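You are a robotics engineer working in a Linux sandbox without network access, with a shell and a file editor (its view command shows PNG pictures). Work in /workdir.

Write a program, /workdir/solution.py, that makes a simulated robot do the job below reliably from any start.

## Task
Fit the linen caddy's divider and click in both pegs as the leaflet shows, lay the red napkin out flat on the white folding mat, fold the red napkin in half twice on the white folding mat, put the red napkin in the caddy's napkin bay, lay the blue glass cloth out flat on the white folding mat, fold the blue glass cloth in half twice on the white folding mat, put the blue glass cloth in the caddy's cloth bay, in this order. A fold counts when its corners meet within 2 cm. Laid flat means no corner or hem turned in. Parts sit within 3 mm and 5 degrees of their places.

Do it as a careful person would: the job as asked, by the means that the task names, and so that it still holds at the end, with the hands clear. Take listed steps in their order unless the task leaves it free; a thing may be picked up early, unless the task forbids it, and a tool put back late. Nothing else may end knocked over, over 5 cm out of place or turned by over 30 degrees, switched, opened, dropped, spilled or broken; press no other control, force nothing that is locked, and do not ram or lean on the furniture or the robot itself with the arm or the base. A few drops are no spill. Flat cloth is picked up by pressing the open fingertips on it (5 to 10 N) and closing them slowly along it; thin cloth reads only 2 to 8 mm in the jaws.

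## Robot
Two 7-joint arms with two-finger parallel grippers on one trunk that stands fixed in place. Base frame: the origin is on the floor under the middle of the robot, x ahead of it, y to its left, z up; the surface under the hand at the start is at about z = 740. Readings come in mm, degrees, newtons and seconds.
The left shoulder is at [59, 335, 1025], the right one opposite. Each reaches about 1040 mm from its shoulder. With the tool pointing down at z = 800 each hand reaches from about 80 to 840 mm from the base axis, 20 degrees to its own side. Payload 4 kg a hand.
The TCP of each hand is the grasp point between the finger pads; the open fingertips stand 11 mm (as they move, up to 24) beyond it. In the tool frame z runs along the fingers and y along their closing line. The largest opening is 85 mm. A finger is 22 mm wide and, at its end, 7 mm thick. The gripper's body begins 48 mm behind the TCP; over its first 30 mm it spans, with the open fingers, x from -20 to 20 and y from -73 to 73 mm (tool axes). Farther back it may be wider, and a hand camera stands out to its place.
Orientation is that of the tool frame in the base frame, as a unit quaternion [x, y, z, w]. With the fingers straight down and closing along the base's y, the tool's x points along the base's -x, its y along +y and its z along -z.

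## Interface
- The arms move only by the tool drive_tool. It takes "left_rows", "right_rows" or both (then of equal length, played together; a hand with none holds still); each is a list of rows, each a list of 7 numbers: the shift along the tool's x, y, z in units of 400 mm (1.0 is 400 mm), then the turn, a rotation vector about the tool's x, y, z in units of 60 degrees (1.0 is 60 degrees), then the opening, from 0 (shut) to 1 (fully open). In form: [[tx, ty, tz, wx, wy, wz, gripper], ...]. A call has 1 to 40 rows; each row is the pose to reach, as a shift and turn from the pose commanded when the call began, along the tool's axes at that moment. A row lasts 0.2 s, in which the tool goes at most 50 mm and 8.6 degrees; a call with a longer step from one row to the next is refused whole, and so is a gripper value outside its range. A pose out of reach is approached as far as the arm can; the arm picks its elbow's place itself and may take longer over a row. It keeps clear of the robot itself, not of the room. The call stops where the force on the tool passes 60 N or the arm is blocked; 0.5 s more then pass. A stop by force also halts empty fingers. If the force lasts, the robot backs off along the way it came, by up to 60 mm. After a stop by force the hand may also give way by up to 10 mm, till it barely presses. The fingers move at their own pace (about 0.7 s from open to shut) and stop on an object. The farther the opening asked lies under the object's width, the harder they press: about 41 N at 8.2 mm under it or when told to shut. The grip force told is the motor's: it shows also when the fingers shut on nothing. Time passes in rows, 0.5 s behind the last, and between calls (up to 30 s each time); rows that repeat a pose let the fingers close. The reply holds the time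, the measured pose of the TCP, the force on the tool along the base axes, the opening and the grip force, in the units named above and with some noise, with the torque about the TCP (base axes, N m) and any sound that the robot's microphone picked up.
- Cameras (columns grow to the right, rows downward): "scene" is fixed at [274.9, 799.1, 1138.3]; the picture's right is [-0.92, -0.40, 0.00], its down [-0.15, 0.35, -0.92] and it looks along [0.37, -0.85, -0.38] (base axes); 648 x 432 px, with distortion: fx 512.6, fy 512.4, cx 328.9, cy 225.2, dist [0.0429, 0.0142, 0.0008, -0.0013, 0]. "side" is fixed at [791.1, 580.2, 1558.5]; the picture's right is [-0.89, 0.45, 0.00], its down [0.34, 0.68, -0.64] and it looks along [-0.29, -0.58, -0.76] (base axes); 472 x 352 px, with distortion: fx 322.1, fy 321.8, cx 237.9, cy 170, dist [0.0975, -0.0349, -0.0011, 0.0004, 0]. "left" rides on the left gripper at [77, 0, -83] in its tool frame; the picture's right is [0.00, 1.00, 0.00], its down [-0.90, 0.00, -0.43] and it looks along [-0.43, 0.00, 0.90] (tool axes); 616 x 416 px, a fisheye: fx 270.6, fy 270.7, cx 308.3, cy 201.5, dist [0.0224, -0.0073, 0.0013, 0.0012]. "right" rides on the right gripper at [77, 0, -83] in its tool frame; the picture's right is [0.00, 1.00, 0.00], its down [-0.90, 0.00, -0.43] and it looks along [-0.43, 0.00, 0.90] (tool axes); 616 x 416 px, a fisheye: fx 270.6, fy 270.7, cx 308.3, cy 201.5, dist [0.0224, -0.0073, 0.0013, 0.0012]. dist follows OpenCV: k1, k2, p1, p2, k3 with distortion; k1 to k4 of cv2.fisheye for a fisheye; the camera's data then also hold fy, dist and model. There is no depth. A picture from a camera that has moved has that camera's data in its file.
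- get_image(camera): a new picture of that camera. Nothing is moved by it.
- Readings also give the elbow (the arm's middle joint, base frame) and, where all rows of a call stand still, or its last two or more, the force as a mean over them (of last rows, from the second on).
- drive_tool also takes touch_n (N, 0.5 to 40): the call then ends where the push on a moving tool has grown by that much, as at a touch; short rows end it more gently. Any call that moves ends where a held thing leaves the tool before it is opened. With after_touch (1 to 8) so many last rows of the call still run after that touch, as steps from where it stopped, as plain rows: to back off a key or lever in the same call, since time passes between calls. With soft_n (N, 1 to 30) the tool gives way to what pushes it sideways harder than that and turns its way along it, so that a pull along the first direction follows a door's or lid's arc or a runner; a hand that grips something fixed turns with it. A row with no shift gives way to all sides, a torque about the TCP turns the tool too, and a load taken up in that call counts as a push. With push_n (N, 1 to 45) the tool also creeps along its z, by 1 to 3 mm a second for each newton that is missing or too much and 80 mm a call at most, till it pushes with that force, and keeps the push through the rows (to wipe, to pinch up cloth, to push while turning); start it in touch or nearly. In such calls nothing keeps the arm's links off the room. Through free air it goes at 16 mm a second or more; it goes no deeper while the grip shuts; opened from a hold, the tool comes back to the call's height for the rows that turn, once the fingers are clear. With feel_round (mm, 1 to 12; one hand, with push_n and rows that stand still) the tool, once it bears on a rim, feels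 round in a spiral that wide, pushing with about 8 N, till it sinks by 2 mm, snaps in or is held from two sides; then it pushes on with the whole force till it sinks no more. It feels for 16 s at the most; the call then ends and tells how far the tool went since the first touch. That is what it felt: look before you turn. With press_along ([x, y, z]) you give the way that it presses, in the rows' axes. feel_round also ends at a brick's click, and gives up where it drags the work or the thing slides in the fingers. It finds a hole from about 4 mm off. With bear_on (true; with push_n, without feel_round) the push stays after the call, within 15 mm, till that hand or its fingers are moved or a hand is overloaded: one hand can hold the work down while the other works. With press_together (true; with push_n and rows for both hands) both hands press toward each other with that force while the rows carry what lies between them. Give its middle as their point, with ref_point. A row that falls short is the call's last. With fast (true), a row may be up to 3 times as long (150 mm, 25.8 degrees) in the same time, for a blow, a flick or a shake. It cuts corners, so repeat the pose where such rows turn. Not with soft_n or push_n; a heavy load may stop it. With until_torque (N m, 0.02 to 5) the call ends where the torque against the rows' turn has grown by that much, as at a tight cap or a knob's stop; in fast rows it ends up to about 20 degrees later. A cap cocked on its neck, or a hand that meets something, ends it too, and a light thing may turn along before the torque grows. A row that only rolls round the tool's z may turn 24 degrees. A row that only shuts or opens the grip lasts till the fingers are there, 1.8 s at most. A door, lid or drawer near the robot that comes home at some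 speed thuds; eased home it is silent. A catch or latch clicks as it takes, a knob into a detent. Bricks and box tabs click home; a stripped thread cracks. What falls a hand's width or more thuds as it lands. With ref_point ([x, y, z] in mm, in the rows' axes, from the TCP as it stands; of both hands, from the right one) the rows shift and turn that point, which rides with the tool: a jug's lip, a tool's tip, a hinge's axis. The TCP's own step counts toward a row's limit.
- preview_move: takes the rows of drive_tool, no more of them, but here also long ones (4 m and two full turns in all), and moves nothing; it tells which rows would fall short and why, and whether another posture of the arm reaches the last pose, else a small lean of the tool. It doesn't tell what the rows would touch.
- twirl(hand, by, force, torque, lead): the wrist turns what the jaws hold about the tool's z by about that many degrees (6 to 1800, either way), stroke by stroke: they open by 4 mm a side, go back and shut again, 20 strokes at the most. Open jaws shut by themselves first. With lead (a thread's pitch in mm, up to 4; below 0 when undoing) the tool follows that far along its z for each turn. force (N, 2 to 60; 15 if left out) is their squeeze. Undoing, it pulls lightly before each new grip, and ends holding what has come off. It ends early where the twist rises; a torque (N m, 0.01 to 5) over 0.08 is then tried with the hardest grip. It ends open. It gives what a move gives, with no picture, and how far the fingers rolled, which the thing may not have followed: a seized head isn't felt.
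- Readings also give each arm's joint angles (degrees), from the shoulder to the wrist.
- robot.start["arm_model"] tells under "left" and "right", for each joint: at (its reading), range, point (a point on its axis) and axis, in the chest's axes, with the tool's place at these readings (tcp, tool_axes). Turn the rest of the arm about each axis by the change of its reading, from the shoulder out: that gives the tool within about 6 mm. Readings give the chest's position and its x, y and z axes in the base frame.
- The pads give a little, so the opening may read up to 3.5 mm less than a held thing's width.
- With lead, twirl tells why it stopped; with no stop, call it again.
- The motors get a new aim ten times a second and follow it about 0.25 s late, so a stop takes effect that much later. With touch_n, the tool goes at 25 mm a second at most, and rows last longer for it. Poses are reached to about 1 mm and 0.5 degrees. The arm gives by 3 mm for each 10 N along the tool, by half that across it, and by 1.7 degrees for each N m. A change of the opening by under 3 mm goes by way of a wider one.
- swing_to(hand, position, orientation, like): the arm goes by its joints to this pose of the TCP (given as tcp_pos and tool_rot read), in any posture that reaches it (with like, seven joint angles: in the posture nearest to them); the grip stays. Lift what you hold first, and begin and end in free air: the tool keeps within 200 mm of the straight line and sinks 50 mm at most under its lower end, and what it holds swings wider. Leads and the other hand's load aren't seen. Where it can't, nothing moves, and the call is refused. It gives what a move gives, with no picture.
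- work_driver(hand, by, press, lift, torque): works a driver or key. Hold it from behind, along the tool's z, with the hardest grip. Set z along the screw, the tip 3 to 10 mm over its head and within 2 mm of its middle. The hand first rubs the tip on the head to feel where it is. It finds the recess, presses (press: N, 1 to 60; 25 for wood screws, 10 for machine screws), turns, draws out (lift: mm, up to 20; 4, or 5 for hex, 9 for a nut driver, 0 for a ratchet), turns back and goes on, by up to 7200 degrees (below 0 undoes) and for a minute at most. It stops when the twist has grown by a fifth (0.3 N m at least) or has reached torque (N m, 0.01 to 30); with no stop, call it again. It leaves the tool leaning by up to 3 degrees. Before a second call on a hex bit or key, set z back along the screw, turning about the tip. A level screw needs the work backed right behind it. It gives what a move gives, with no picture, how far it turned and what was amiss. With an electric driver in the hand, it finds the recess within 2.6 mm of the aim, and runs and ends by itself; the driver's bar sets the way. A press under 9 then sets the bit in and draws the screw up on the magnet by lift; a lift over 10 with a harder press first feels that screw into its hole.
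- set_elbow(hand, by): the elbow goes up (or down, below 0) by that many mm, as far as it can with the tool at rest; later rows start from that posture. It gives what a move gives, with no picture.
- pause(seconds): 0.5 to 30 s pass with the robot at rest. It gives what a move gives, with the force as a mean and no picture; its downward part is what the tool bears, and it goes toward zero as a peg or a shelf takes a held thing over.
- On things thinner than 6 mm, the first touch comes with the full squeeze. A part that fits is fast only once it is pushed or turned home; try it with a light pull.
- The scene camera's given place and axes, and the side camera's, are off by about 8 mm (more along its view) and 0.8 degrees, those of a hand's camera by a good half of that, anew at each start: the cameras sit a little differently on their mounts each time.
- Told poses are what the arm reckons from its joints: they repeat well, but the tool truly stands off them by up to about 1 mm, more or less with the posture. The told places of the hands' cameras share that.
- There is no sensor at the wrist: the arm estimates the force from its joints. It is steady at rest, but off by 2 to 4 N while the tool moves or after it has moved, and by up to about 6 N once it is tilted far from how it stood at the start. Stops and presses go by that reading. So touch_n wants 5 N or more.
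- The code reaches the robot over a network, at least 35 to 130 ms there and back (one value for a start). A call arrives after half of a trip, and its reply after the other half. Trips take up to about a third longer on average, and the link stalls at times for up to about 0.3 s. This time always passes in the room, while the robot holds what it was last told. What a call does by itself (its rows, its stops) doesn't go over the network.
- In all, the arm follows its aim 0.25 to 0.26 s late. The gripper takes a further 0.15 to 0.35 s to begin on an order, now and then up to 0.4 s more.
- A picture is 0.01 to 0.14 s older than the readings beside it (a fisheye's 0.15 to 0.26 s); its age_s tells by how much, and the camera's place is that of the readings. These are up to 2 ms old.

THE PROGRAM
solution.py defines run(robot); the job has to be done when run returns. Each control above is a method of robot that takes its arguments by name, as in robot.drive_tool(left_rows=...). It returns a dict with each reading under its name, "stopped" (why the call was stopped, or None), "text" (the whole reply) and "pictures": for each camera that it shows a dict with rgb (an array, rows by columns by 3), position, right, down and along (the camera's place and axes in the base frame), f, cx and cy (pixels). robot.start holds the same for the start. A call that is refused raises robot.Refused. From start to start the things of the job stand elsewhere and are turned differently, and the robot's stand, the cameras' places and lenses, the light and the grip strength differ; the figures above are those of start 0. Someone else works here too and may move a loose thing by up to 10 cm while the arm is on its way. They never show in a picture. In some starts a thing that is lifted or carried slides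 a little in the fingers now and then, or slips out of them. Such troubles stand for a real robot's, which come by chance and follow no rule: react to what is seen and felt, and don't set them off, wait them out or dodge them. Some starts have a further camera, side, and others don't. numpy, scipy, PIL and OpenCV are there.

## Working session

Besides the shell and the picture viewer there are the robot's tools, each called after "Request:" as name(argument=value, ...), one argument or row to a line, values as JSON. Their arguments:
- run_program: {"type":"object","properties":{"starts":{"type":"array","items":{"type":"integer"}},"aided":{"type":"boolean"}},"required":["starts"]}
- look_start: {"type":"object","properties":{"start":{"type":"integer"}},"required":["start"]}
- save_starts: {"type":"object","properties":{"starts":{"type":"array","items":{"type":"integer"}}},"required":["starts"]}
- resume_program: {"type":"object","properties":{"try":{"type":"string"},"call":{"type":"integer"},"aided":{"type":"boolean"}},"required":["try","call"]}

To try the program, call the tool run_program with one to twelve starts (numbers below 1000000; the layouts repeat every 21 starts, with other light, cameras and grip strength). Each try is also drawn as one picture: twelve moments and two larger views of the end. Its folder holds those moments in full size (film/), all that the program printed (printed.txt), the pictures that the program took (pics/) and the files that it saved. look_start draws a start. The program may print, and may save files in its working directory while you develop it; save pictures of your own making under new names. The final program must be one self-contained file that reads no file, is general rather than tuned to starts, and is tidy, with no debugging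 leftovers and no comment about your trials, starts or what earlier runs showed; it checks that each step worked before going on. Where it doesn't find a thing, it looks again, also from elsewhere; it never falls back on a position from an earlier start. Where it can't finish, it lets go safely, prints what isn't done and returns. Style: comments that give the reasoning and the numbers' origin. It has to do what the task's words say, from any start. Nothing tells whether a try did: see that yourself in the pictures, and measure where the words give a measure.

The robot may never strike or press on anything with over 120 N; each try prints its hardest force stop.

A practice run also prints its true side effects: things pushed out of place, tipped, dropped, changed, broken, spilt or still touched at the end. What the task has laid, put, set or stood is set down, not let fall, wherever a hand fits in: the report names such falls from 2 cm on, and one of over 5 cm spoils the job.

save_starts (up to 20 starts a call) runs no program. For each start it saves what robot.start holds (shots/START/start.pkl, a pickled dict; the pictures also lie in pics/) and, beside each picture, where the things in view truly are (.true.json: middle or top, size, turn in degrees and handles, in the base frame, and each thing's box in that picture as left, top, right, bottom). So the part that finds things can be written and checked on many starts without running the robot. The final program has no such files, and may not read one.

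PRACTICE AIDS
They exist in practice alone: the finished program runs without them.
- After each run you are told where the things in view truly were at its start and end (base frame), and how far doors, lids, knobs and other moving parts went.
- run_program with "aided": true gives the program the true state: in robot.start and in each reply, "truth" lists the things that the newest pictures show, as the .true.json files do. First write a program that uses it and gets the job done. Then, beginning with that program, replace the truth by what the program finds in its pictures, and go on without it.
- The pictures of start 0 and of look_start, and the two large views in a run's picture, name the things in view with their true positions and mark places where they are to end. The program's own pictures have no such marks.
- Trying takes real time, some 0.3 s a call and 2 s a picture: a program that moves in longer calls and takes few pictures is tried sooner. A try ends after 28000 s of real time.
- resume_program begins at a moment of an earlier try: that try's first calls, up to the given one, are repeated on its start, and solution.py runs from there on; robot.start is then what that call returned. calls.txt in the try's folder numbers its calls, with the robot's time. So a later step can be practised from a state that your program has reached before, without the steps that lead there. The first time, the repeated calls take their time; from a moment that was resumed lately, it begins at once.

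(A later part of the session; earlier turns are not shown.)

View /workdir/view/a.png

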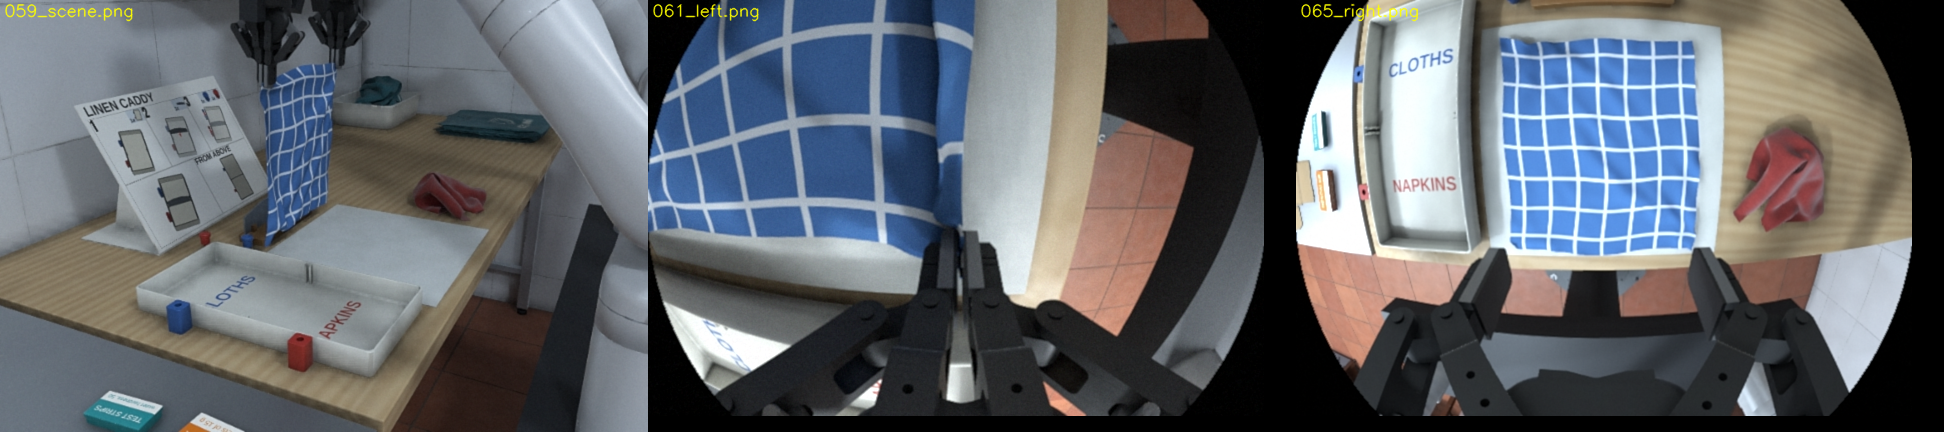

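```bash
cd /workdir; ls; cat src/10_geometry.py; cat src/20_motion.py
```

```text
__pycache__
dev
pics
runs
shots
solution.py
src
start0
view
import numpy as np
import cv2
from scipy import ndimage, optimize
from scipy.spatial.transform import Rotation

HANDS = ('left', 'right')
UP = np.array([0.0, 0.0, 1.0])


# ---------------------------------------------------------------- geometry

def unit(v):
    v = np.asarray(v, float)
    return v / (np.linalg.norm(v, axis=-1, keepdims=True) + 1e-12)


def heading(degrees):
    """Level unit vector; 0 is straight ahead, 90 is the robot's left."""
    return np.array([np.cos(np.radians(degrees)), np.sin(np.radians(degrees)), 0.0])


def bearing(v):
    return float(np.degrees(np.arctan2(v[1], v[0])))


def wrap(degrees, period=360.0):
    return (degrees + period / 2) % period - period / 2


def at(point, z):
    return np.array([point[0], point[1], z], float)


def turn(axis, degrees):
    return Rotation.from_rotvec(unit(axis) * np.radians(degrees)).as_matrix()


def tool(yaw, lean=0.0):
    """Tool axes with the fingers down and the camera on the side `yaw`.

    `lean` swings the fingertips toward that side. It turns about the closing line, so both
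    fingertips stay at one height."""
    return turn(UP, yaw) @ turn([0, 1, 0], -lean) @ np.diag([1.0, -1.0, -1.0])


def leaning(yaw, lean):
    """Like tool(), with the fingertips swung along a level vector whose length is in degrees."""
    return Rotation.from_rotvec(np.radians(np.cross(lean, UP))).as_matrix() @ tool(yaw)


def yaw_and_lean(axes):
    """The inverse of leaning()."""
    level = at(axes[:, 2], 0)
    lean = unit(level) * np.degrees(np.arctan2(np.linalg.norm(level), -axes[2, 2]))
    return bearing(Rotation.from_rotvec(np.radians(np.cross(UP, lean))).apply(axes[:, 0])), lean


def project(cam, points):
    """Pixels at which a camera shows points of the base frame."""
    d = np.asarray(points, float) - cam['position']
    x, y, z = d @ cam['right'], d @ cam['down'], d @ cam['along']
    k = cam['dist']
    if cam['model'] == 'fisheye':
        r = np.hypot(x, y) + 1e-9
        t = np.arctan2(r, z)
        t2 = t * t
        s = t * (1 + t2 * (k[0] + t2 * (k[1] + t2 * (k[2] + t2 * k[3])))) / r
        u, v = x * s, y * s
    else:
        z = np.maximum(z, 1e-3)
        x, y = np.clip(x / z, -2, 2), np.clip(y / z, -2, 2)
        r2 = x * x + y * y
        s = 1 + r2 * (k[0] + r2 * (k[1] + r2 * k[4]))
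        u = x * s + 2 * k[2] * x * y + k[3] * (r2 + 2 * x * x)
        v = y * s + k[2] * (r2 + 2 * y * y) + 2 * k[3] * x * y
    return np.stack([cam['f'] * u + cam['cx'], cam['fy'] * v + cam['cy']], -1)


def rays(cam, pixels):
    """Unit directions in the base frame along which pixels look."""
    pixels = np.asarray(pixels, float)
    flat = pixels.reshape(-1, 2)
    x, y = (flat[:, 0] - cam['cx']) / cam['f'], (flat[:, 1] - cam['cy']) / cam['fy']
    k = cam['dist']
    if cam['model'] == 'fisheye':
        r = np.hypot(x, y) + 1e-12
        t = r
        for _ in range(6):
            t2 = t * t
            t = r / (1 + t2 * (k[0] + t2 * (k[1] + t2 * (k[2] + t2 * k[3]))))
        d = np.stack([np.sin(t) * x / r, np.sin(t) * y / r, np.cos(t)], -1)
    else:
        q = cv2.undistortPoints(np.stack([x, y], -1)[:, None], np.eye(3), np.array(k, float))[:, 0]
        d = unit(np.c_[q, np.ones(len(q))])
    return (d @ np.array([cam['right'], cam['down'], cam['along']])).reshape(*pixels.shape[:-1], 3)


def on_level(cam, pixels, z):
    """Where pixels meet the level plane at height z."""
    d = rays(cam, pixels)
    return cam['position'] + d * ((z - cam['position'][2]) / np.minimum(d[..., 2], -1e-3))[..., None]


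# ---------------------------------------------------------------- arms

class ArmModel:
    """The joint chain of robot.start['arm_model'], used to judge reach and to name postures."""

    def __init__(self, model, chest, chest_axes):
        axes = np.array(chest_axes, float).T
        self.points = np.array(model['point']) @ axes.T + chest
        self.axes = unit(np.array(model['axis']) @ axes.T)
        self.rest = np.array(model['at'], float)
        self.limits = np.array(model['range'], float)
        self.tcp = axes @ model['tcp'] + chest
        self.tool = axes @ np.array(model['tool_axes']).T
        self.shoulder = at(self.points[0], self.points[1][2])
        self.upper = np.linalg.norm(self.points[3] - self.points[1])
        self.fore = np.linalg.norm(self.points[5] - self.points[3])
        self.hand = np.linalg.norm(self.tcp - self.points[5])

    def forward(self, angles):
        """Tool place, tool axes and Jacobian (mm and radians) at these joint angles."""
        rot, shift, points, axes = np.eye(3), np.zeros(3), [], []
        steps = Rotation.from_rotvec(self.axes * np.radians(angles - self.rest)[:, None]).as_matrix()
        for point, axis, step in zip(self.points, self.axes, steps):
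            points.append(rot @ point + shift)
            axes.append(rot @ axis)
            shift = shift + rot @ (point - step @ point)
            rot = rot @ step
        tcp = rot @ self.tcp + shift
        return tcp, rot @ self.tool, np.r_[np.cross(axes, tcp - np.array(points)).T, np.array(axes).T]

    def posture(self, place, axes):
        """Elbow-up joint angles for a pose: the posture with the most room to every joint limit."""
        way = bearing(place - self.hand * axes[:, 2] - self.shoulder)
        angles = np.array([way * self.axes[0][2], 40.0, 0.0, 80.0, 0.0, 50.0, 0.0])
        weight = np.array([1, 1, 1, 300, 300, 300.0])
        for _ in range(60):
            tcp, rot, jacobian = self.forward(angles)
            miss = np.r_[place - tcp, Rotation.from_matrix(axes @ rot.T).as_rotvec()] * weight
            if np.linalg.norm(miss) < 0.5:
                break
            jacobian = jacobian * weight[:, None]
            jacobian[:, 2] = 0  # the upper arm doesn't roll, which keeps the elbow on top
            step = np.degrees(jacobian.T @ np.linalg.solve(jacobian @ jacobian.T + 400 * np.eye(6), miss))
            angles = np.clip(angles + step * min(1, 25 / np.abs(step).max()), *self.limits.T)
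        return angles

    def slack(self, place, axes):
        """How comfortably a pose is reached, in mm (a degree counts as 3 mm); below 0 it isn't."""
        to_wrist = place - self.hand * axes[:, 2] - self.shoulder
        span = np.linalg.norm(to_wrist)
        stretch = self.upper + self.fore - 10 - span
        cramp = span - 265  # the elbow's limit of 145 degrees leaves 245 mm
        if min(stretch, cramp) < 0:
            return min(stretch, cramp)
        line = to_wrist / span
        along = (self.upper ** 2 - self.fore ** 2 + span ** 2) / (2 * span)
        elbow = along * line + np.sqrt(self.upper ** 2 - along ** 2) * unit(UP - line[2] * line)
        forearm = unit(to_wrist - elbow)
        bend = np.degrees(np.arccos(np.clip(forearm @ axes[:, 2], -1, 1)))
        hinge = unit(np.cross(axes[:, 2], forearm))
        roll = np.degrees(np.arccos(np.clip(hinge @ axes[:, 1], -1, 1)))
        twist = np.degrees(np.arccos(np.clip(hinge @ unit(np.cross(line, UP)), -1, 1)))
        # A straight wrist is singular, and the two roll joints end at 175 degrees.
        return min(stretch, cramp, 3 * (112 - bend), 3 * (bend - 12), 3 * (155 - roll), 3 * (120 - twist))

    def outward(self, place):
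        return unit(at(np.asarray(place) - self.shoulder, 0))

    def unwound(self, yaw, place):
        """A yaw as the last joint has to reach it: its dead zone is with the camera toward the shoulder."""
        way = bearing(self.outward(place))
        return way + wrap(yaw - way)

    def easy(self, point, yaw, ahead=0.0, liked=0.0):
        """The pose nearest to upright that brings the spot `ahead` of the TCP to a point with room to spare."""
        def pose(lean):
            axes = leaning(yaw, lean * self.outward(point))
            return point - ahead * axes[:, 2], axes
        return pose(max(np.arange(-45, 66, 3.0), key=lambda a: min(self.slack(*pose(a)), 25) - 0.1 * abs(a - liked)))


class Robot:
    """The robot's controls in terms of poses in the base frame; openings are in mm."""

    FULL = 85.0

    def __init__(self, robot):
        self.api = robot
        self.state = dict(robot.start)
        chest = np.array(self.state['chest position'], float)
        self.arm = {h: ArmModel(self.state['arm_model'][h], chest, self.state['chest axes']) for h in HANDS}
        self.asked = {h: min(self.FULL, self.opening(h)) for h in HANDS}

    def place(self, hand):
        return np.array(self.state[hand + '_tcp_pos'], float)

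    def axes(self, hand):
        return Rotation.from_quat(self.state[hand + '_tool_rot']).as_matrix()

    def opening(self, hand):
        return float(self.state[hand + '_opening'])

    def force(self, hand):
        return np.array(self.state[hand + '_contact_force'], float)

    def note(self, reply):
        self.state.update(reply)
        return reply

    def pause(self, seconds):
        return self.note(self.api.pause(seconds=seconds))

    def picture(self, camera):
        return self.note(self.api.get_image(camera=camera))['pictures'][camera]

    def drive(self, paths, **options):
        """Play lists of (place, axes, opening), one row each, for one hand or both together."""
        count = max(len(path) for path in paths.values())
        rows = {}
        for hand, path in paths.items():
            place, axes = self.place(hand), self.axes(hand)
            rows[hand + '_rows'] = [
                [*(axes.T @ (p - place) / 400).tolist(),
                 *(np.degrees(Rotation.from_matrix(axes.T @ r).as_rotvec()) / 60).tolist(),
                 float(np.clip(width / self.FULL, 0, 1))] for p, r, width in (list(path) + [path[-1]] * count)[:count]]
            self.asked[hand] = path[-1][2]
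        reply = self.note(self.api.drive_tool(**rows, **options))
        reply['short'] = any('out of reach' in key for key in reply)
        if reply['short']: print('SHORT', [v for k, v in reply.items() if 'out of reach' in k])  #DEV
        return reply

    def between(self, hand, start, goal, count):
        """Rows from one pose to the next; the yaw goes the way round that the last joint allows."""
        (yaw0, lean0), (yaw1, lean1) = yaw_and_lean(start[1]), yaw_and_lean(goal[1])
        if abs(wrap(yaw1 - yaw0)) < 30:
            yaw1 = yaw0 + wrap(yaw1 - yaw0)
        else:
            yaw0, yaw1 = self.arm[hand].unwound(yaw0, start[0]), self.arm[hand].unwound(yaw1, goal[0])
        return [(start[0] + (goal[0] - start[0]) * s, leaning(yaw0 + (yaw1 - yaw0) * s, lean0 + (lean1 - lean0) * s),
                 goal[2]) for s in np.arange(1, count + 1) / count]

    @staticmethod
    def longest_row(start, rows, step):
        """The longest of these rows as a share of what a row may be (8.6 degrees, less a margin)."""
        return max(max(np.linalg.norm(b[0] - a[0]) / step, np.degrees(Rotation.from_matrix(a[1].T @ b[1]).magnitude()) / 8.2)
                   for a, b in zip([start] + rows, rows))

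    def go(self, ways, step=45.0, rest=0, **options):
        """Move through waypoints (place, axes, opening) on straight lines; None keeps a value.

        Two hands pass their waypoints together. `rest` rows stand still at the end."""
        now = {h: (self.place(h), self.axes(h), self.asked[h]) for h in ways}
        legs = []
        for leg in zip(*ways.values()):
            now = {h: tuple(old if new is None else new for old, new in zip(now[h], point))
                   for h, point in zip(ways, leg)}
            legs.append(now)
        while True:
            now = first = {h: (self.place(h), self.axes(h), self.asked[h]) for h in ways}
            rows = []
            for index, goals in enumerate(legs):
                count = 1
                while True:
                    part = {h: self.between(h, now[h], goals[h], count) for h in ways}
                    excess = max(self.longest_row(now[h], part[h], step) for h in ways)
                    if excess <= 1:
                        break
                    count = int(np.ceil(count * excess))
                rows += [(index, {h: part[h][k] for h in ways}) for k in range(count)]
                now = goals
            rows += rows[-1:] * rest
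            # A call has 40 rows at most, and a turn vector is unique only below 180 degrees.
            count = next((k for k, (_, row) in enumerate(rows[:40]) if any(
                Rotation.from_matrix(first[h][1].T @ row[h][1]).magnitude() > np.radians(170) for h in ways)), 40)
            reply = self.drive({h: [row[h] for _, row in rows[:count]] for h in ways}, **options)
            if count >= len(rows) or reply['stopped'] or reply['short']:
                return reply
            legs = legs[rows[count][0]:]

    def move(self, hand, place=None, axes=None, opening=None, **options):
        place = None if place is None else np.asarray(place, float)
        return self.go({hand: [(place, axes, opening)]}, **options)

    def swing(self, hand, place, axes):
        """Go by the joints into the elbow-up posture; False if the robot finds no way."""
        try:
            self.note(self.api.swing_to(hand=hand, position=[float(v) for v in place],
                                        orientation=Rotation.from_matrix(axes).as_quat().tolist(),
                                        like=self.arm[hand].posture(np.asarray(place, float), axes).tolist()))
        except self.api.Refused as e:
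            print('swing refused', e)  #DEV
            return False
        return True
```

```bash
cd /workdir; cat dev/mk.sh dev/devhead.py dev/prim.py dev/prim2.py dev/last.sh dev/ov.py dev/lib.py | head -400; ls dev runs 2>/dev/null
```

```text
#!/bin/bash
# mk.sh experiment.py -> solution.py (library + dev helpers + experiment); also dev/lib.py
cd /workdir
cat src/[1-8]*.py dev/devhead.py > dev/lib.py
[ -n "$1" ] && cat dev/lib.py "$1" > solution.py && python3 -m py_compile solution.py
exit 0

# ---- dev helpers
import time, os, sys, json, pickle
np.set_printoptions(precision=1, suppress=True, linewidth=200)
def show(b,h,tag=''):
    s=b.state; print(tag,h,'t',s['time_s'],'p',s[h+'_tcp_pos'],'F',s[h+'_contact_force'],'o',s[h+'_opening'],'gf',s[h+'_grasp_force'],'q',np.round(s[h+'_joint angles']).astype(int).tolist(), ('STOP '+s['stopped'][:90]) if s['stopped'] else '')
def truth(b,name):
    for t in b.state.get('truth',[]):
        if t['name']==name: return t
def T(b,N,tag=''):
    t=truth(b,N); print(tag,'t=%.1f'%b.state['time_s'],t and (np.array(t['own_corners']).astype(int).tolist(),t['lies_open'],t['top_z']))
def loadpic(f):
    c={k:(np.array(v) if isinstance(v,list) else v) for k,v in json.load(open(f.replace('.png','.json'))).items()}
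    c['rgb']=cv2.imread(f)[...,::-1].copy(); return c
def ortho(c,x0,x1,y0,y1,z,res=1.0):
    xs=np.arange(x1,x0,-res); ys=np.arange(y1,y0,-res); X,Y=np.meshgrid(xs,ys,indexing='ij')
    uv=project(c,np.stack([X,Y,np.full_like(X,z)],-1)).astype(np.float32)
    return cv2.remap(c['rgb'],uv[...,0],uv[...,1],cv2.INTER_CUBIC)
_logf=None
def log(*a):
    global _logf
    if _logf is None: _logf=open('log.txt','w')
    _logf.write(' '.join(str(x) for x in a)+'\n'); _logf.flush()
_print=print
print=log
def lean_for(b,h,p,yaw,leans=(0,10,-10,20,-20,30,-30,40,-40,50,-50),need=15):
    best=max(leans,key=lambda l:min(b.arm[h].slack(p,tool(yaw,l)),need)-abs(l)*0.01)
    return best
def tipoff(R,lean): return 23*R[:,2]-np.clip(lean/8,-1,1)*8*R[:,0]
def pinch(b,items,z=742,w=40,push=7,n=3):
    """items: hand->(point,yaw)"""
    P={}
    for h,(p,yaw) in items.items():
        l=lean_for(b,h,at(p,z+24),yaw); R=tool(yaw,l); P[h]=(at(p,z)-tipoff(R,l),R)
    b.go({h:[(p+UP*60,R,w),(p+UP*9,R,w)] for h,(p,R) in P.items()})
    for h,(p,R) in P.items():
        b.move(h,p-UP*10,R,step=4,touch_n=6); show(b,h,'touch')
        p0,R0=b.place(h),b.axes(h)
        b.drive({h:[(p0+[0.3*(i%2),0,0],R0,g) for i,g in enumerate(list(np.linspace(w,0,n+1))[1:]+[0])]},push_n=push); show(b,h,'pinched')
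def home(b):
    for h,s in (('left',1),('right',-1)): b.swing(h,np.array([480,s*260,1030.]),tool(0,25))
def corners(b,N): return np.array(truth(b,N)['own_corners'])
M18=np.array([498.,-35,742])
def resumed(robot):
    robot.start.setdefault('arm_model',pickle.load(open('/workdir/shots/18/start.pkl','rb'))['arm_model'])
    b=Robot(robot)
    for h in HANDS:
        if b.opening(h)<15: b.asked[h]=0
    return b
def pair(c,gap,z,Rl,Rr): return {'left':(at(c+[0,gap/2,0],z),Rl,None),'right':(at(c-[0,gap/2,0],z),Rr,None)}
def both(*legs): return {h:[l[h] for l in legs] for h in HANDS}
def tips(b): return {h:b.place(h)+22*b.axes(h)[:,2] for h in HANDS}
def cmask(c,kind,m,res=1.5,z=743):
    x0,x1,y0,y1=m[0]-200,m[0]+260,m[1]-560,m[1]+200
    o=cv2.GaussianBlur(ortho(c,x0,x1,y0,y1,z,res),(0,0),0.8).astype(float)+4
    r,g,bl=o[...,0],o[...,1],o[...,2]
    k=(r>1.55*g)&(g<1.25*bl) if kind=='red' else (bl>1.35*r)
    k=cv2.morphologyEx(k.astype(np.uint8),cv2.MORPH_CLOSE,cv2.getStructuringElement(2,(9,9)))
    lab,n=ndimage.label(k); k=ndimage.binary_fill_holes(lab==1+np.argmax(np.bincount(lab.ravel())[1:]))
    i,j=np.nonzero(k); return np.c_[x1-i*res,y1-j*res]
def exposed(pts,c,res=1.5):
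    out=[]
    for p in c:
        d=np.linalg.norm(pts-p[:2],axis=1); near=pts[d<40]
        f=len(near)*res*res/(np.pi*1600); u=unit(near.mean(0)-p[:2]) if len(near) else np.array([1.,0])
        out.append((f,bearing(u)))
    return out
def best_yaw(b,h,p,yaws):
    return max(yaws,key=lambda y:min(b.arm[h].slack(at(p,766),tool(y,lean_for(b,h,at(p,766),y))),15)-abs(wrap(y))*0.01)
def ez(b,h,tip,yaw,g=None,liked=0): return (*b.arm[h].easy(np.array(tip,float),yaw,22,liked),g)
def yawof(b,h): return yaw_and_lean(b.axes(h))[0]
def pick_yaw(b,h,p,close,spread=0):
    ys=[wrap(close+s+d) for s in (90,-90) for d in np.linspace(-spread,spread,5)]
    out=bearing(b.arm[h].outward(p))
    def sc(y):
        l=lean_for(b,h,at(p,766),y); return min(b.arm[h].slack(at(p,766),tool(y,l)),15)-abs(l)*0.2-abs(wrap(y-out))*0.03-abs(wrap(y-90-close,180))*0.1
    return max(ys,key=sc)
def stretch(b,c,z,yaws,g0,gmax):
    def at_gap(g): return {h:[ez(b,h,at(c+[0,s*g/2,0],z),yaws[h])] for h,s in (('left',1),('right',-1))}
    b.go(at_gap(g0),rest=2); T(b,b.N,'lifted')
    g=g0; f0=b.force('right')[1]-b.force('left')[1]
    while g<gmax:
        g+=12; b.go(at_gap(g),rest=0); f=(b.force('right')[1]-b.force('left')[1]-f0)/2
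        if f>3: break
    t=tips(b); print('gap',g,'f %.1f'%f,np.linalg.norm(t['left']-t['right']).round()); T(b,b.N,'stretched')
    return g-max(0,f)*1.2
def lay2(b,c,g,yaws,way,x0,x1,hang):
    def leg(x,z): return {h:ez(b,h,np.array([x,c[1]+s*g/2,z]),yaws[h]) for h,s in (('left',1),('right',-1))}
    b.go(both(leg(x0,742+hang+15),leg(x0+way*70,742+hang-35),leg(x1-way*45,800),leg(x1,756)),step=35); T(b,b.N,'laid')
def release(b,hs):
    b.go({h:[(None,None,30)]*2+[(b.place(h)+UP*50,None,30)] for h in hs})
def look(b,m,tag):
    b.go({'left':[(np.array([430,330,1030.]),tool(0,15),85)],'right':[(at(m+[-40,-40,0],1010),tool(0,12),85)]},rest=1); c=b.picture('right'); T(b,b.N,'LOOK'+tag); return c
def pinch2(b,h,p,yaw,w,n,pre=3,push=7,z=742,end=0,lean=None,jig=0.3):
    l=lean_for(b,h,at(p,z+24),yaw) if lean is None else lean; R=tool(yaw,l); q=at(p,z)-tipoff(R,l)
    b.go({h:[(q+UP*40,R,w),(q+UP*9,R,w)]})
    b.move(h,q-UP*10,R,step=4,touch_n=6); z0=b.place(h)[2]; t0=b.state['time_s']
    p0,R0=b.place(h),b.axes(h)
    b.drive({h:[(p0+[jig*(i%2),0,0],R0,g) for i,g in enumerate([w]*pre+list(np.linspace(w,end,n+1))[1:]+[end])]},push_n=push)
    return 'z %.1f->%.1f dt %.1f F %.1f o %.1f gf %.0f'%(z0,b.place(h)[2],b.state['time_s']-t0,b.force(h)[2],b.opening(h),b.state[h+'_grasp_force'])
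def pair_pick(b,pl,ul,pr,ur,w=34,n=10,ins=15):
    y={}; P={'left':pl+heading(ul)*ins,'right':pr+heading(ur)*ins}; fin={}
    for h,u,o in (('left',ul,'right'),('right',ur,'left')):
        y[h]=pick_yaw(b,h,P[h],u); to=bearing(P[o]-P[h]); s=-90 if h=='left' else 90
        fin[h]=s if abs(wrap(y[h]-to))<90 else -s
        z=742 if abs(P[h][1]-M18[1])<175 and abs(P[h][0]-M18[0])<172 else 740
        print(h,y[h],fin[h],pinch2(b,h,P[h],y[h],w,n,0,z=z))
    return fin
#!/bin/bash
# last.sh [cols] [scale] : log and montage of the newest run
cd /workdir; d=$(ls -dt runs/*/ | head -1); echo $d; cat $d/log.txt; wc -l < $d/calls.txt
python3 dev/mont.py view/a.png ${1:-3} ${2:-0.85} $(ls $d/pics/*.png | grep -v /000_)
import sys,re; sys.path.insert(0,'/workdir/dev')
from lib import *
from mont import mont
def ov(f,cs=None,x0=280,x1=720,y0=-400,y1=180,z=743,res=0.8):
    c=loadpic(f); o=ortho(c,x0,x1,y0,y1,z,res)[...,::-1].copy()
    for x in range(int(np.ceil(x0/50)*50),int(x1),50): cv2.putText(o,str(x),(0,int((x1-x)/res)+4),0,0.35,(0,0,0),1); cv2.line(o,(25,int((x1-x)/res)),(32,int((x1-x)/res)),(0,0,0))
    for y in range(int(np.ceil(y0/50)*50),int(y1),50): cv2.putText(o,str(y),(int((y1-y)/res)-12,10),0,0.35,(0,0,0),1); cv2.line(o,(int((y1-y)/res),12),(int((y1-y)/res),19),(0,0,0))
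    for k,p in enumerate(cs or []):
        q=on_level(c,project(c,np.array(p,float)),z); u=(int((y1-q[1])/res),int((x1-q[0])/res)); cv2.circle(o,u,3,(0,255,0),1); cv2.putText(o,str(k),(u[0]+4,u[1]-4),0,0.45,(0,200,0),1)
    return o
if __name__=='__main__':
    cv2.imwrite('/workdir/view/a.png',ov(sys.argv[1],eval(sys.argv[2]) if len(sys.argv)>2 else None))
import numpy as np
import cv2
from scipy import ndimage, optimize
from scipy.spatial.transform import Rotation

HANDS = ('left', 'right')
UP = np.array([0.0, 0.0, 1.0])


# ---------------------------------------------------------------- geometry

def unit(v):
    v = np.asarray(v, float)
    return v / (np.linalg.norm(v, axis=-1, keepdims=True) + 1e-12)


def heading(degrees):
    """Level unit vector; 0 is straight ahead, 90 is the robot's left."""
    return np.array([np.cos(np.radians(degrees)), np.sin(np.radians(degrees)), 0.0])


def bearing(v):
    return float(np.degrees(np.arctan2(v[1], v[0])))


def wrap(degrees, period=360.0):
    return (degrees + period / 2) % period - period / 2


def at(point, z):
    return np.array([point[0], point[1], z], float)


def turn(axis, degrees):
    return Rotation.from_rotvec(unit(axis) * np.radians(degrees)).as_matrix()


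def tool(yaw, lean=0.0):
    """Tool axes with the fingers down and the camera on the side `yaw`.

    `lean` swings the fingertips toward that side. It turns about the closing line, so both
    fingertips stay at one height."""
    return turn(UP, yaw) @ turn([0, 1, 0], -lean) @ np.diag([1.0, -1.0, -1.0])


def leaning(yaw, lean):
    """Like tool(), with the fingertips swung along a level vector whose length is in degrees."""
    return Rotation.from_rotvec(np.radians(np.cross(lean, UP))).as_matrix() @ tool(yaw)


def yaw_and_lean(axes):
    """The inverse of leaning()."""
    level = at(axes[:, 2], 0)
    lean = unit(level) * np.degrees(np.arctan2(np.linalg.norm(level), -axes[2, 2]))
    return bearing(Rotation.from_rotvec(np.radians(np.cross(UP, lean))).apply(axes[:, 0])), lean


def project(cam, points):
    """Pixels at which a camera shows points of the base frame."""
    d = np.asarray(points, float) - cam['position']
    x, y, z = d @ cam['right'], d @ cam['down'], d @ cam['along']
    k = cam['dist']
    if cam['model'] == 'fisheye':
        r = np.hypot(x, y) + 1e-9
        t = np.arctan2(r, z)
        t2 = t * t
        s = t * (1 + t2 * (k[0] + t2 * (k[1] + t2 * (k[2] + t2 * k[3])))) / r
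        u, v = x * s, y * s
    else:
        z = np.maximum(z, 1e-3)
        x, y = np.clip(x / z, -2, 2), np.clip(y / z, -2, 2)
        r2 = x * x + y * y
        s = 1 + r2 * (k[0] + r2 * (k[1] + r2 * k[4]))
        u = x * s + 2 * k[2] * x * y + k[3] * (r2 + 2 * x * x)
        v = y * s + k[2] * (r2 + 2 * y * y) + 2 * k[3] * x * y
    return np.stack([cam['f'] * u + cam['cx'], cam['fy'] * v + cam['cy']], -1)


def rays(cam, pixels):
    """Unit directions in the base frame along which pixels look."""
    pixels = np.asarray(pixels, float)
    flat = pixels.reshape(-1, 2)
    x, y = (flat[:, 0] - cam['cx']) / cam['f'], (flat[:, 1] - cam['cy']) / cam['fy']
    k = cam['dist']
    if cam['model'] == 'fisheye':
        r = np.hypot(x, y) + 1e-12
        t = r
        for _ in range(6):
            t2 = t * t
            t = r / (1 + t2 * (k[0] + t2 * (k[1] + t2 * (k[2] + t2 * k[3]))))
        d = np.stack([np.sin(t) * x / r, np.sin(t) * y / r, np.cos(t)], -1)
    else:
        q = cv2.undistortPoints(np.stack([x, y], -1)[:, None], np.eye(3), np.array(k, float))[:, 0]
        d = unit(np.c_[q, np.ones(len(q))])
    return (d @ np.array([cam['right'], cam['down'], cam['along']])).reshape(*pixels.shape[:-1], 3)


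def on_level(cam, pixels, z):
    """Where pixels meet the level plane at height z."""
    d = rays(cam, pixels)
    return cam['position'] + d * ((z - cam['position'][2]) / np.minimum(d[..., 2], -1e-3))[..., None]


# ---------------------------------------------------------------- arms

class ArmModel:
    """The joint chain of robot.start['arm_model'], used to judge reach and to name postures."""

    def __init__(self, model, chest, chest_axes):
        axes = np.array(chest_axes, float).T
        self.points = np.array(model['point']) @ axes.T + chest
        self.axes = unit(np.array(model['axis']) @ axes.T)
        self.rest = np.array(model['at'], float)
        self.limits = np.array(model['range'], float)
        self.tcp = axes @ model['tcp'] + chest
        self.tool = axes @ np.array(model['tool_axes']).T
        self.shoulder = at(self.points[0], self.points[1][2])
        self.upper = np.linalg.norm(self.points[3] - self.points[1])
        self.fore = np.linalg.norm(self.points[5] - self.points[3])
        self.hand = np.linalg.norm(self.tcp - self.points[5])

    def forward(self, angles):
        """Tool place, tool axes and Jacobian (mm and radians) at these joint angles."""
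        rot, shift, points, axes = np.eye(3), np.zeros(3), [], []
        steps = Rotation.from_rotvec(self.axes * np.radians(angles - self.rest)[:, None]).as_matrix()
        for point, axis, step in zip(self.points, self.axes, steps):
            points.append(rot @ point + shift)
            axes.append(rot @ axis)
            shift = shift + rot @ (point - step @ point)
            rot = rot @ step
        tcp = rot @ self.tcp + shift
        return tcp, rot @ self.tool, np.r_[np.cross(axes, tcp - np.array(points)).T, np.array(axes).T]

    def posture(self, place, axes):
        """Elbow-up joint angles for a pose: the posture with the most room to every joint limit."""
        way = bearing(place - self.hand * axes[:, 2] - self.shoulder)
        angles = np.array([way * self.axes[0][2], 40.0, 0.0, 80.0, 0.0, 50.0, 0.0])
        weight = np.array([1, 1, 1, 300, 300, 300.0])
        for _ in range(60):
            tcp, rot, jacobian = self.forward(angles)
            miss = np.r_[place - tcp, Rotation.from_matrix(axes @ rot.T).as_rotvec()] * weight
            if np.linalg.norm(miss) < 0.5:
                break
            jacobian = jacobian * weight[:, None]
            jacobian[:, 2] = 0  # the upper arm doesn't roll, which keeps the elbow on top
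            step = np.degrees(jacobian.T @ np.linalg.solve(jacobian @ jacobian.T + 400 * np.eye(6), miss))
            angles = np.clip(angles + step * min(1, 25 / np.abs(step).max()), *self.limits.T)
        return angles

    def slack(self, place, axes):
        """How comfortably a pose is reached, in mm (a degree counts as 3 mm); below 0 it isn't."""
        to_wrist = place - self.hand * axes[:, 2] - self.shoulder
        span = np.linalg.norm(to_wrist)
        stretch = self.upper + self.fore - 10 - span
        cramp = span - 265  # the elbow's limit of 145 degrees leaves 245 mm
        if min(stretch, cramp) < 0:
            return min(stretch, cramp)
        line = to_wrist / span
        along = (self.upper ** 2 - self.fore ** 2 + span ** 2) / (2 * span)
        elbow = along * line + np.sqrt(self.upper ** 2 - along ** 2) * unit(UP - line[2] * line)
        forearm = unit(to_wrist - elbow)
        bend = np.degrees(np.arccos(np.clip(forearm @ axes[:, 2], -1, 1)))
        hinge = unit(np.cross(axes[:, 2], forearm))
        roll = np.degrees(np.arccos(np.clip(hinge @ axes[:, 1], -1, 1)))
        twist = np.degrees(np.arccos(np.clip(hinge @ unit(np.cross(line, UP)), -1, 1)))
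        # A straight wrist is singular, and the two roll joints end at 175 degrees.
        return min(stretch, cramp, 3 * (112 - bend), 3 * (bend - 12), 3 * (155 - roll), 3 * (120 - twist))

    def outward(self, place):
        return unit(at(np.asarray(place) - self.shoulder, 0))

    def unwound(self, yaw, place):
        """A yaw as the last joint has to reach it: its dead zone is with the camera toward the shoulder."""
        way = bearing(self.outward(place))
        return way + wrap(yaw - way)

    def easy(self, point, yaw, ahead=0.0, liked=0.0):
        """The pose nearest to upright that brings the spot `ahead` of the TCP to a point with room to spare."""
        def pose(lean):
            axes = leaning(yaw, lean * self.outward(point))
            return point - ahead * axes[:, 2], axes
        return pose(max(np.arange(-45, 66, 3.0), key=lambda a: min(self.slack(*pose(a)), 25) - 0.1 * abs(a - liked)))


class Robot:
    """The robot's controls in terms of poses in the base frame; openings are in mm."""

    FULL = 85.0

    def __init__(self, robot):
        self.api = robot
        self.state = dict(robot.start)
        chest = np.array(self.state['chest position'], float)
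        self.arm = {h: ArmModel(self.state['arm_model'][h], chest, self.state['chest axes']) for h in HANDS}
        self.asked = {h: min(self.FULL, self.opening(h)) for h in HANDS}

    def place(self, hand):
        return np.array(self.state[hand + '_tcp_pos'], float)

    def axes(self, hand):
        return Rotation.from_quat(self.state[hand + '_tool_rot']).as_matrix()

    def opening(self, hand):
        return float(self.state[hand + '_opening'])

    def force(self, hand):
        return np.array(self.state[hand + '_contact_force'], float)

    def note(self, reply):
        self.state.update(reply)
        return reply

    def pause(self, seconds):
        return self.note(self.api.pause(seconds=seconds))

    def picture(self, camera):
        return self.note(self.api.get_image(camera=camera))['pictures'][camera]

    def drive(self, paths, **options):
        """Play lists of (place, axes, opening), one row each, for one hand or both together."""
        count = max(len(path) for path in paths.values())
        rows = {}
        for hand, path in paths.items():
            place, axes = self.place(hand), self.axes(hand)
            rows[hand + '_rows'] = [
                [*(axes.T @ (p - place) / 400).tolist(),
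                 *(np.degrees(Rotation.from_matrix(axes.T @ r).as_rotvec()) / 60).tolist(),
                 float(np.clip(width / self.FULL, 0, 1))] for p, r, width in (list(path) + [path[-1]] * count)[:count]]
            self.asked[hand] = path[-1][2]
        reply = self.note(self.api.drive_tool(**rows, **options))
        reply['short'] = any('out of reach' in key for key in reply)
        if reply['short']: print('SHORT', [v for k, v in reply.items() if 'out of reach' in k])  #DEV
        return reply

    def between(self, hand, start, goal, count):
        """Rows from one pose to the next; the yaw goes the way round that the last joint allows."""
        (yaw0, lean0), (yaw1, lean1) = yaw_and_lean(start[1]), yaw_and_lean(goal[1])
        if abs(wrap(yaw1 - yaw0)) < 30:
            yaw1 = yaw0 + wrap(yaw1 - yaw0)
        else:
            yaw0, yaw1 = self.arm[hand].unwound(yaw0, start[0]), self.arm[hand].unwound(yaw1, goal[0])
        return [(start[0] + (goal[0] - start[0]) * s, leaning(yaw0 + (yaw1 - yaw0) * s, lean0 + (lean1 - lean0) * s),
                 goal[2]) for s in np.arange(1, count + 1) / count]

    @staticmethod
    def longest_row(start, rows, step):
        """The longest of these rows as a share of what a row may be (8.6 degrees, less a margin)."""
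        return max(max(np.linalg.norm(b[0] - a[0]) / step, np.degrees(Rotation.from_matrix(a[1].T @ b[1]).magnitude()) / 8.2)
                   for a, b in zip([start] + rows, rows))

    def go(self, ways, step=45.0, rest=0, **options):
        """Move through waypoints (place, axes, opening) on straight lines; None keeps a value.

        Two hands pass their waypoints together. `rest` rows stand still at the end."""
        now = {h: (self.place(h), self.axes(h), self.asked[h]) for h in ways}
        legs = []
        for leg in zip(*ways.values()):
            now = {h: tuple(old if new is None else new for old, new in zip(now[h], point))
                   for h, point in zip(ways, leg)}
            legs.append(now)
        while True:
            now = first = {h: (self.place(h), self.axes(h), self.asked[h]) for h in ways}
            rows = []
            for index, goals in enumerate(legs):
                count = 1
                while True:
                    part = {h: self.between(h, now[h], goals[h], count) for h in ways}
                    excess = max(self.longest_row(now[h], part[h], step) for h in ways)
                    if excess <= 1:
                        break
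dev:
__pycache__
base.py
crops.py
devhead.py
e1.py
e10.py
e2.py
e3.py
e4.py
e5.py
e6.py
e7.py
e8.py
e9.py
k0.py
last.sh
lib.py
looks.py
mk.sh
mont.py
ov.py
prim.py
prim2.py
truths.py

runs:
003_start0
004_start0
005_start18
005_start2
006_start0
006_start18
006_start2
007_start18
008_start18
009_start18
010_start18
010_start2
011_start2
012_start2
013_start2
014_start2
```

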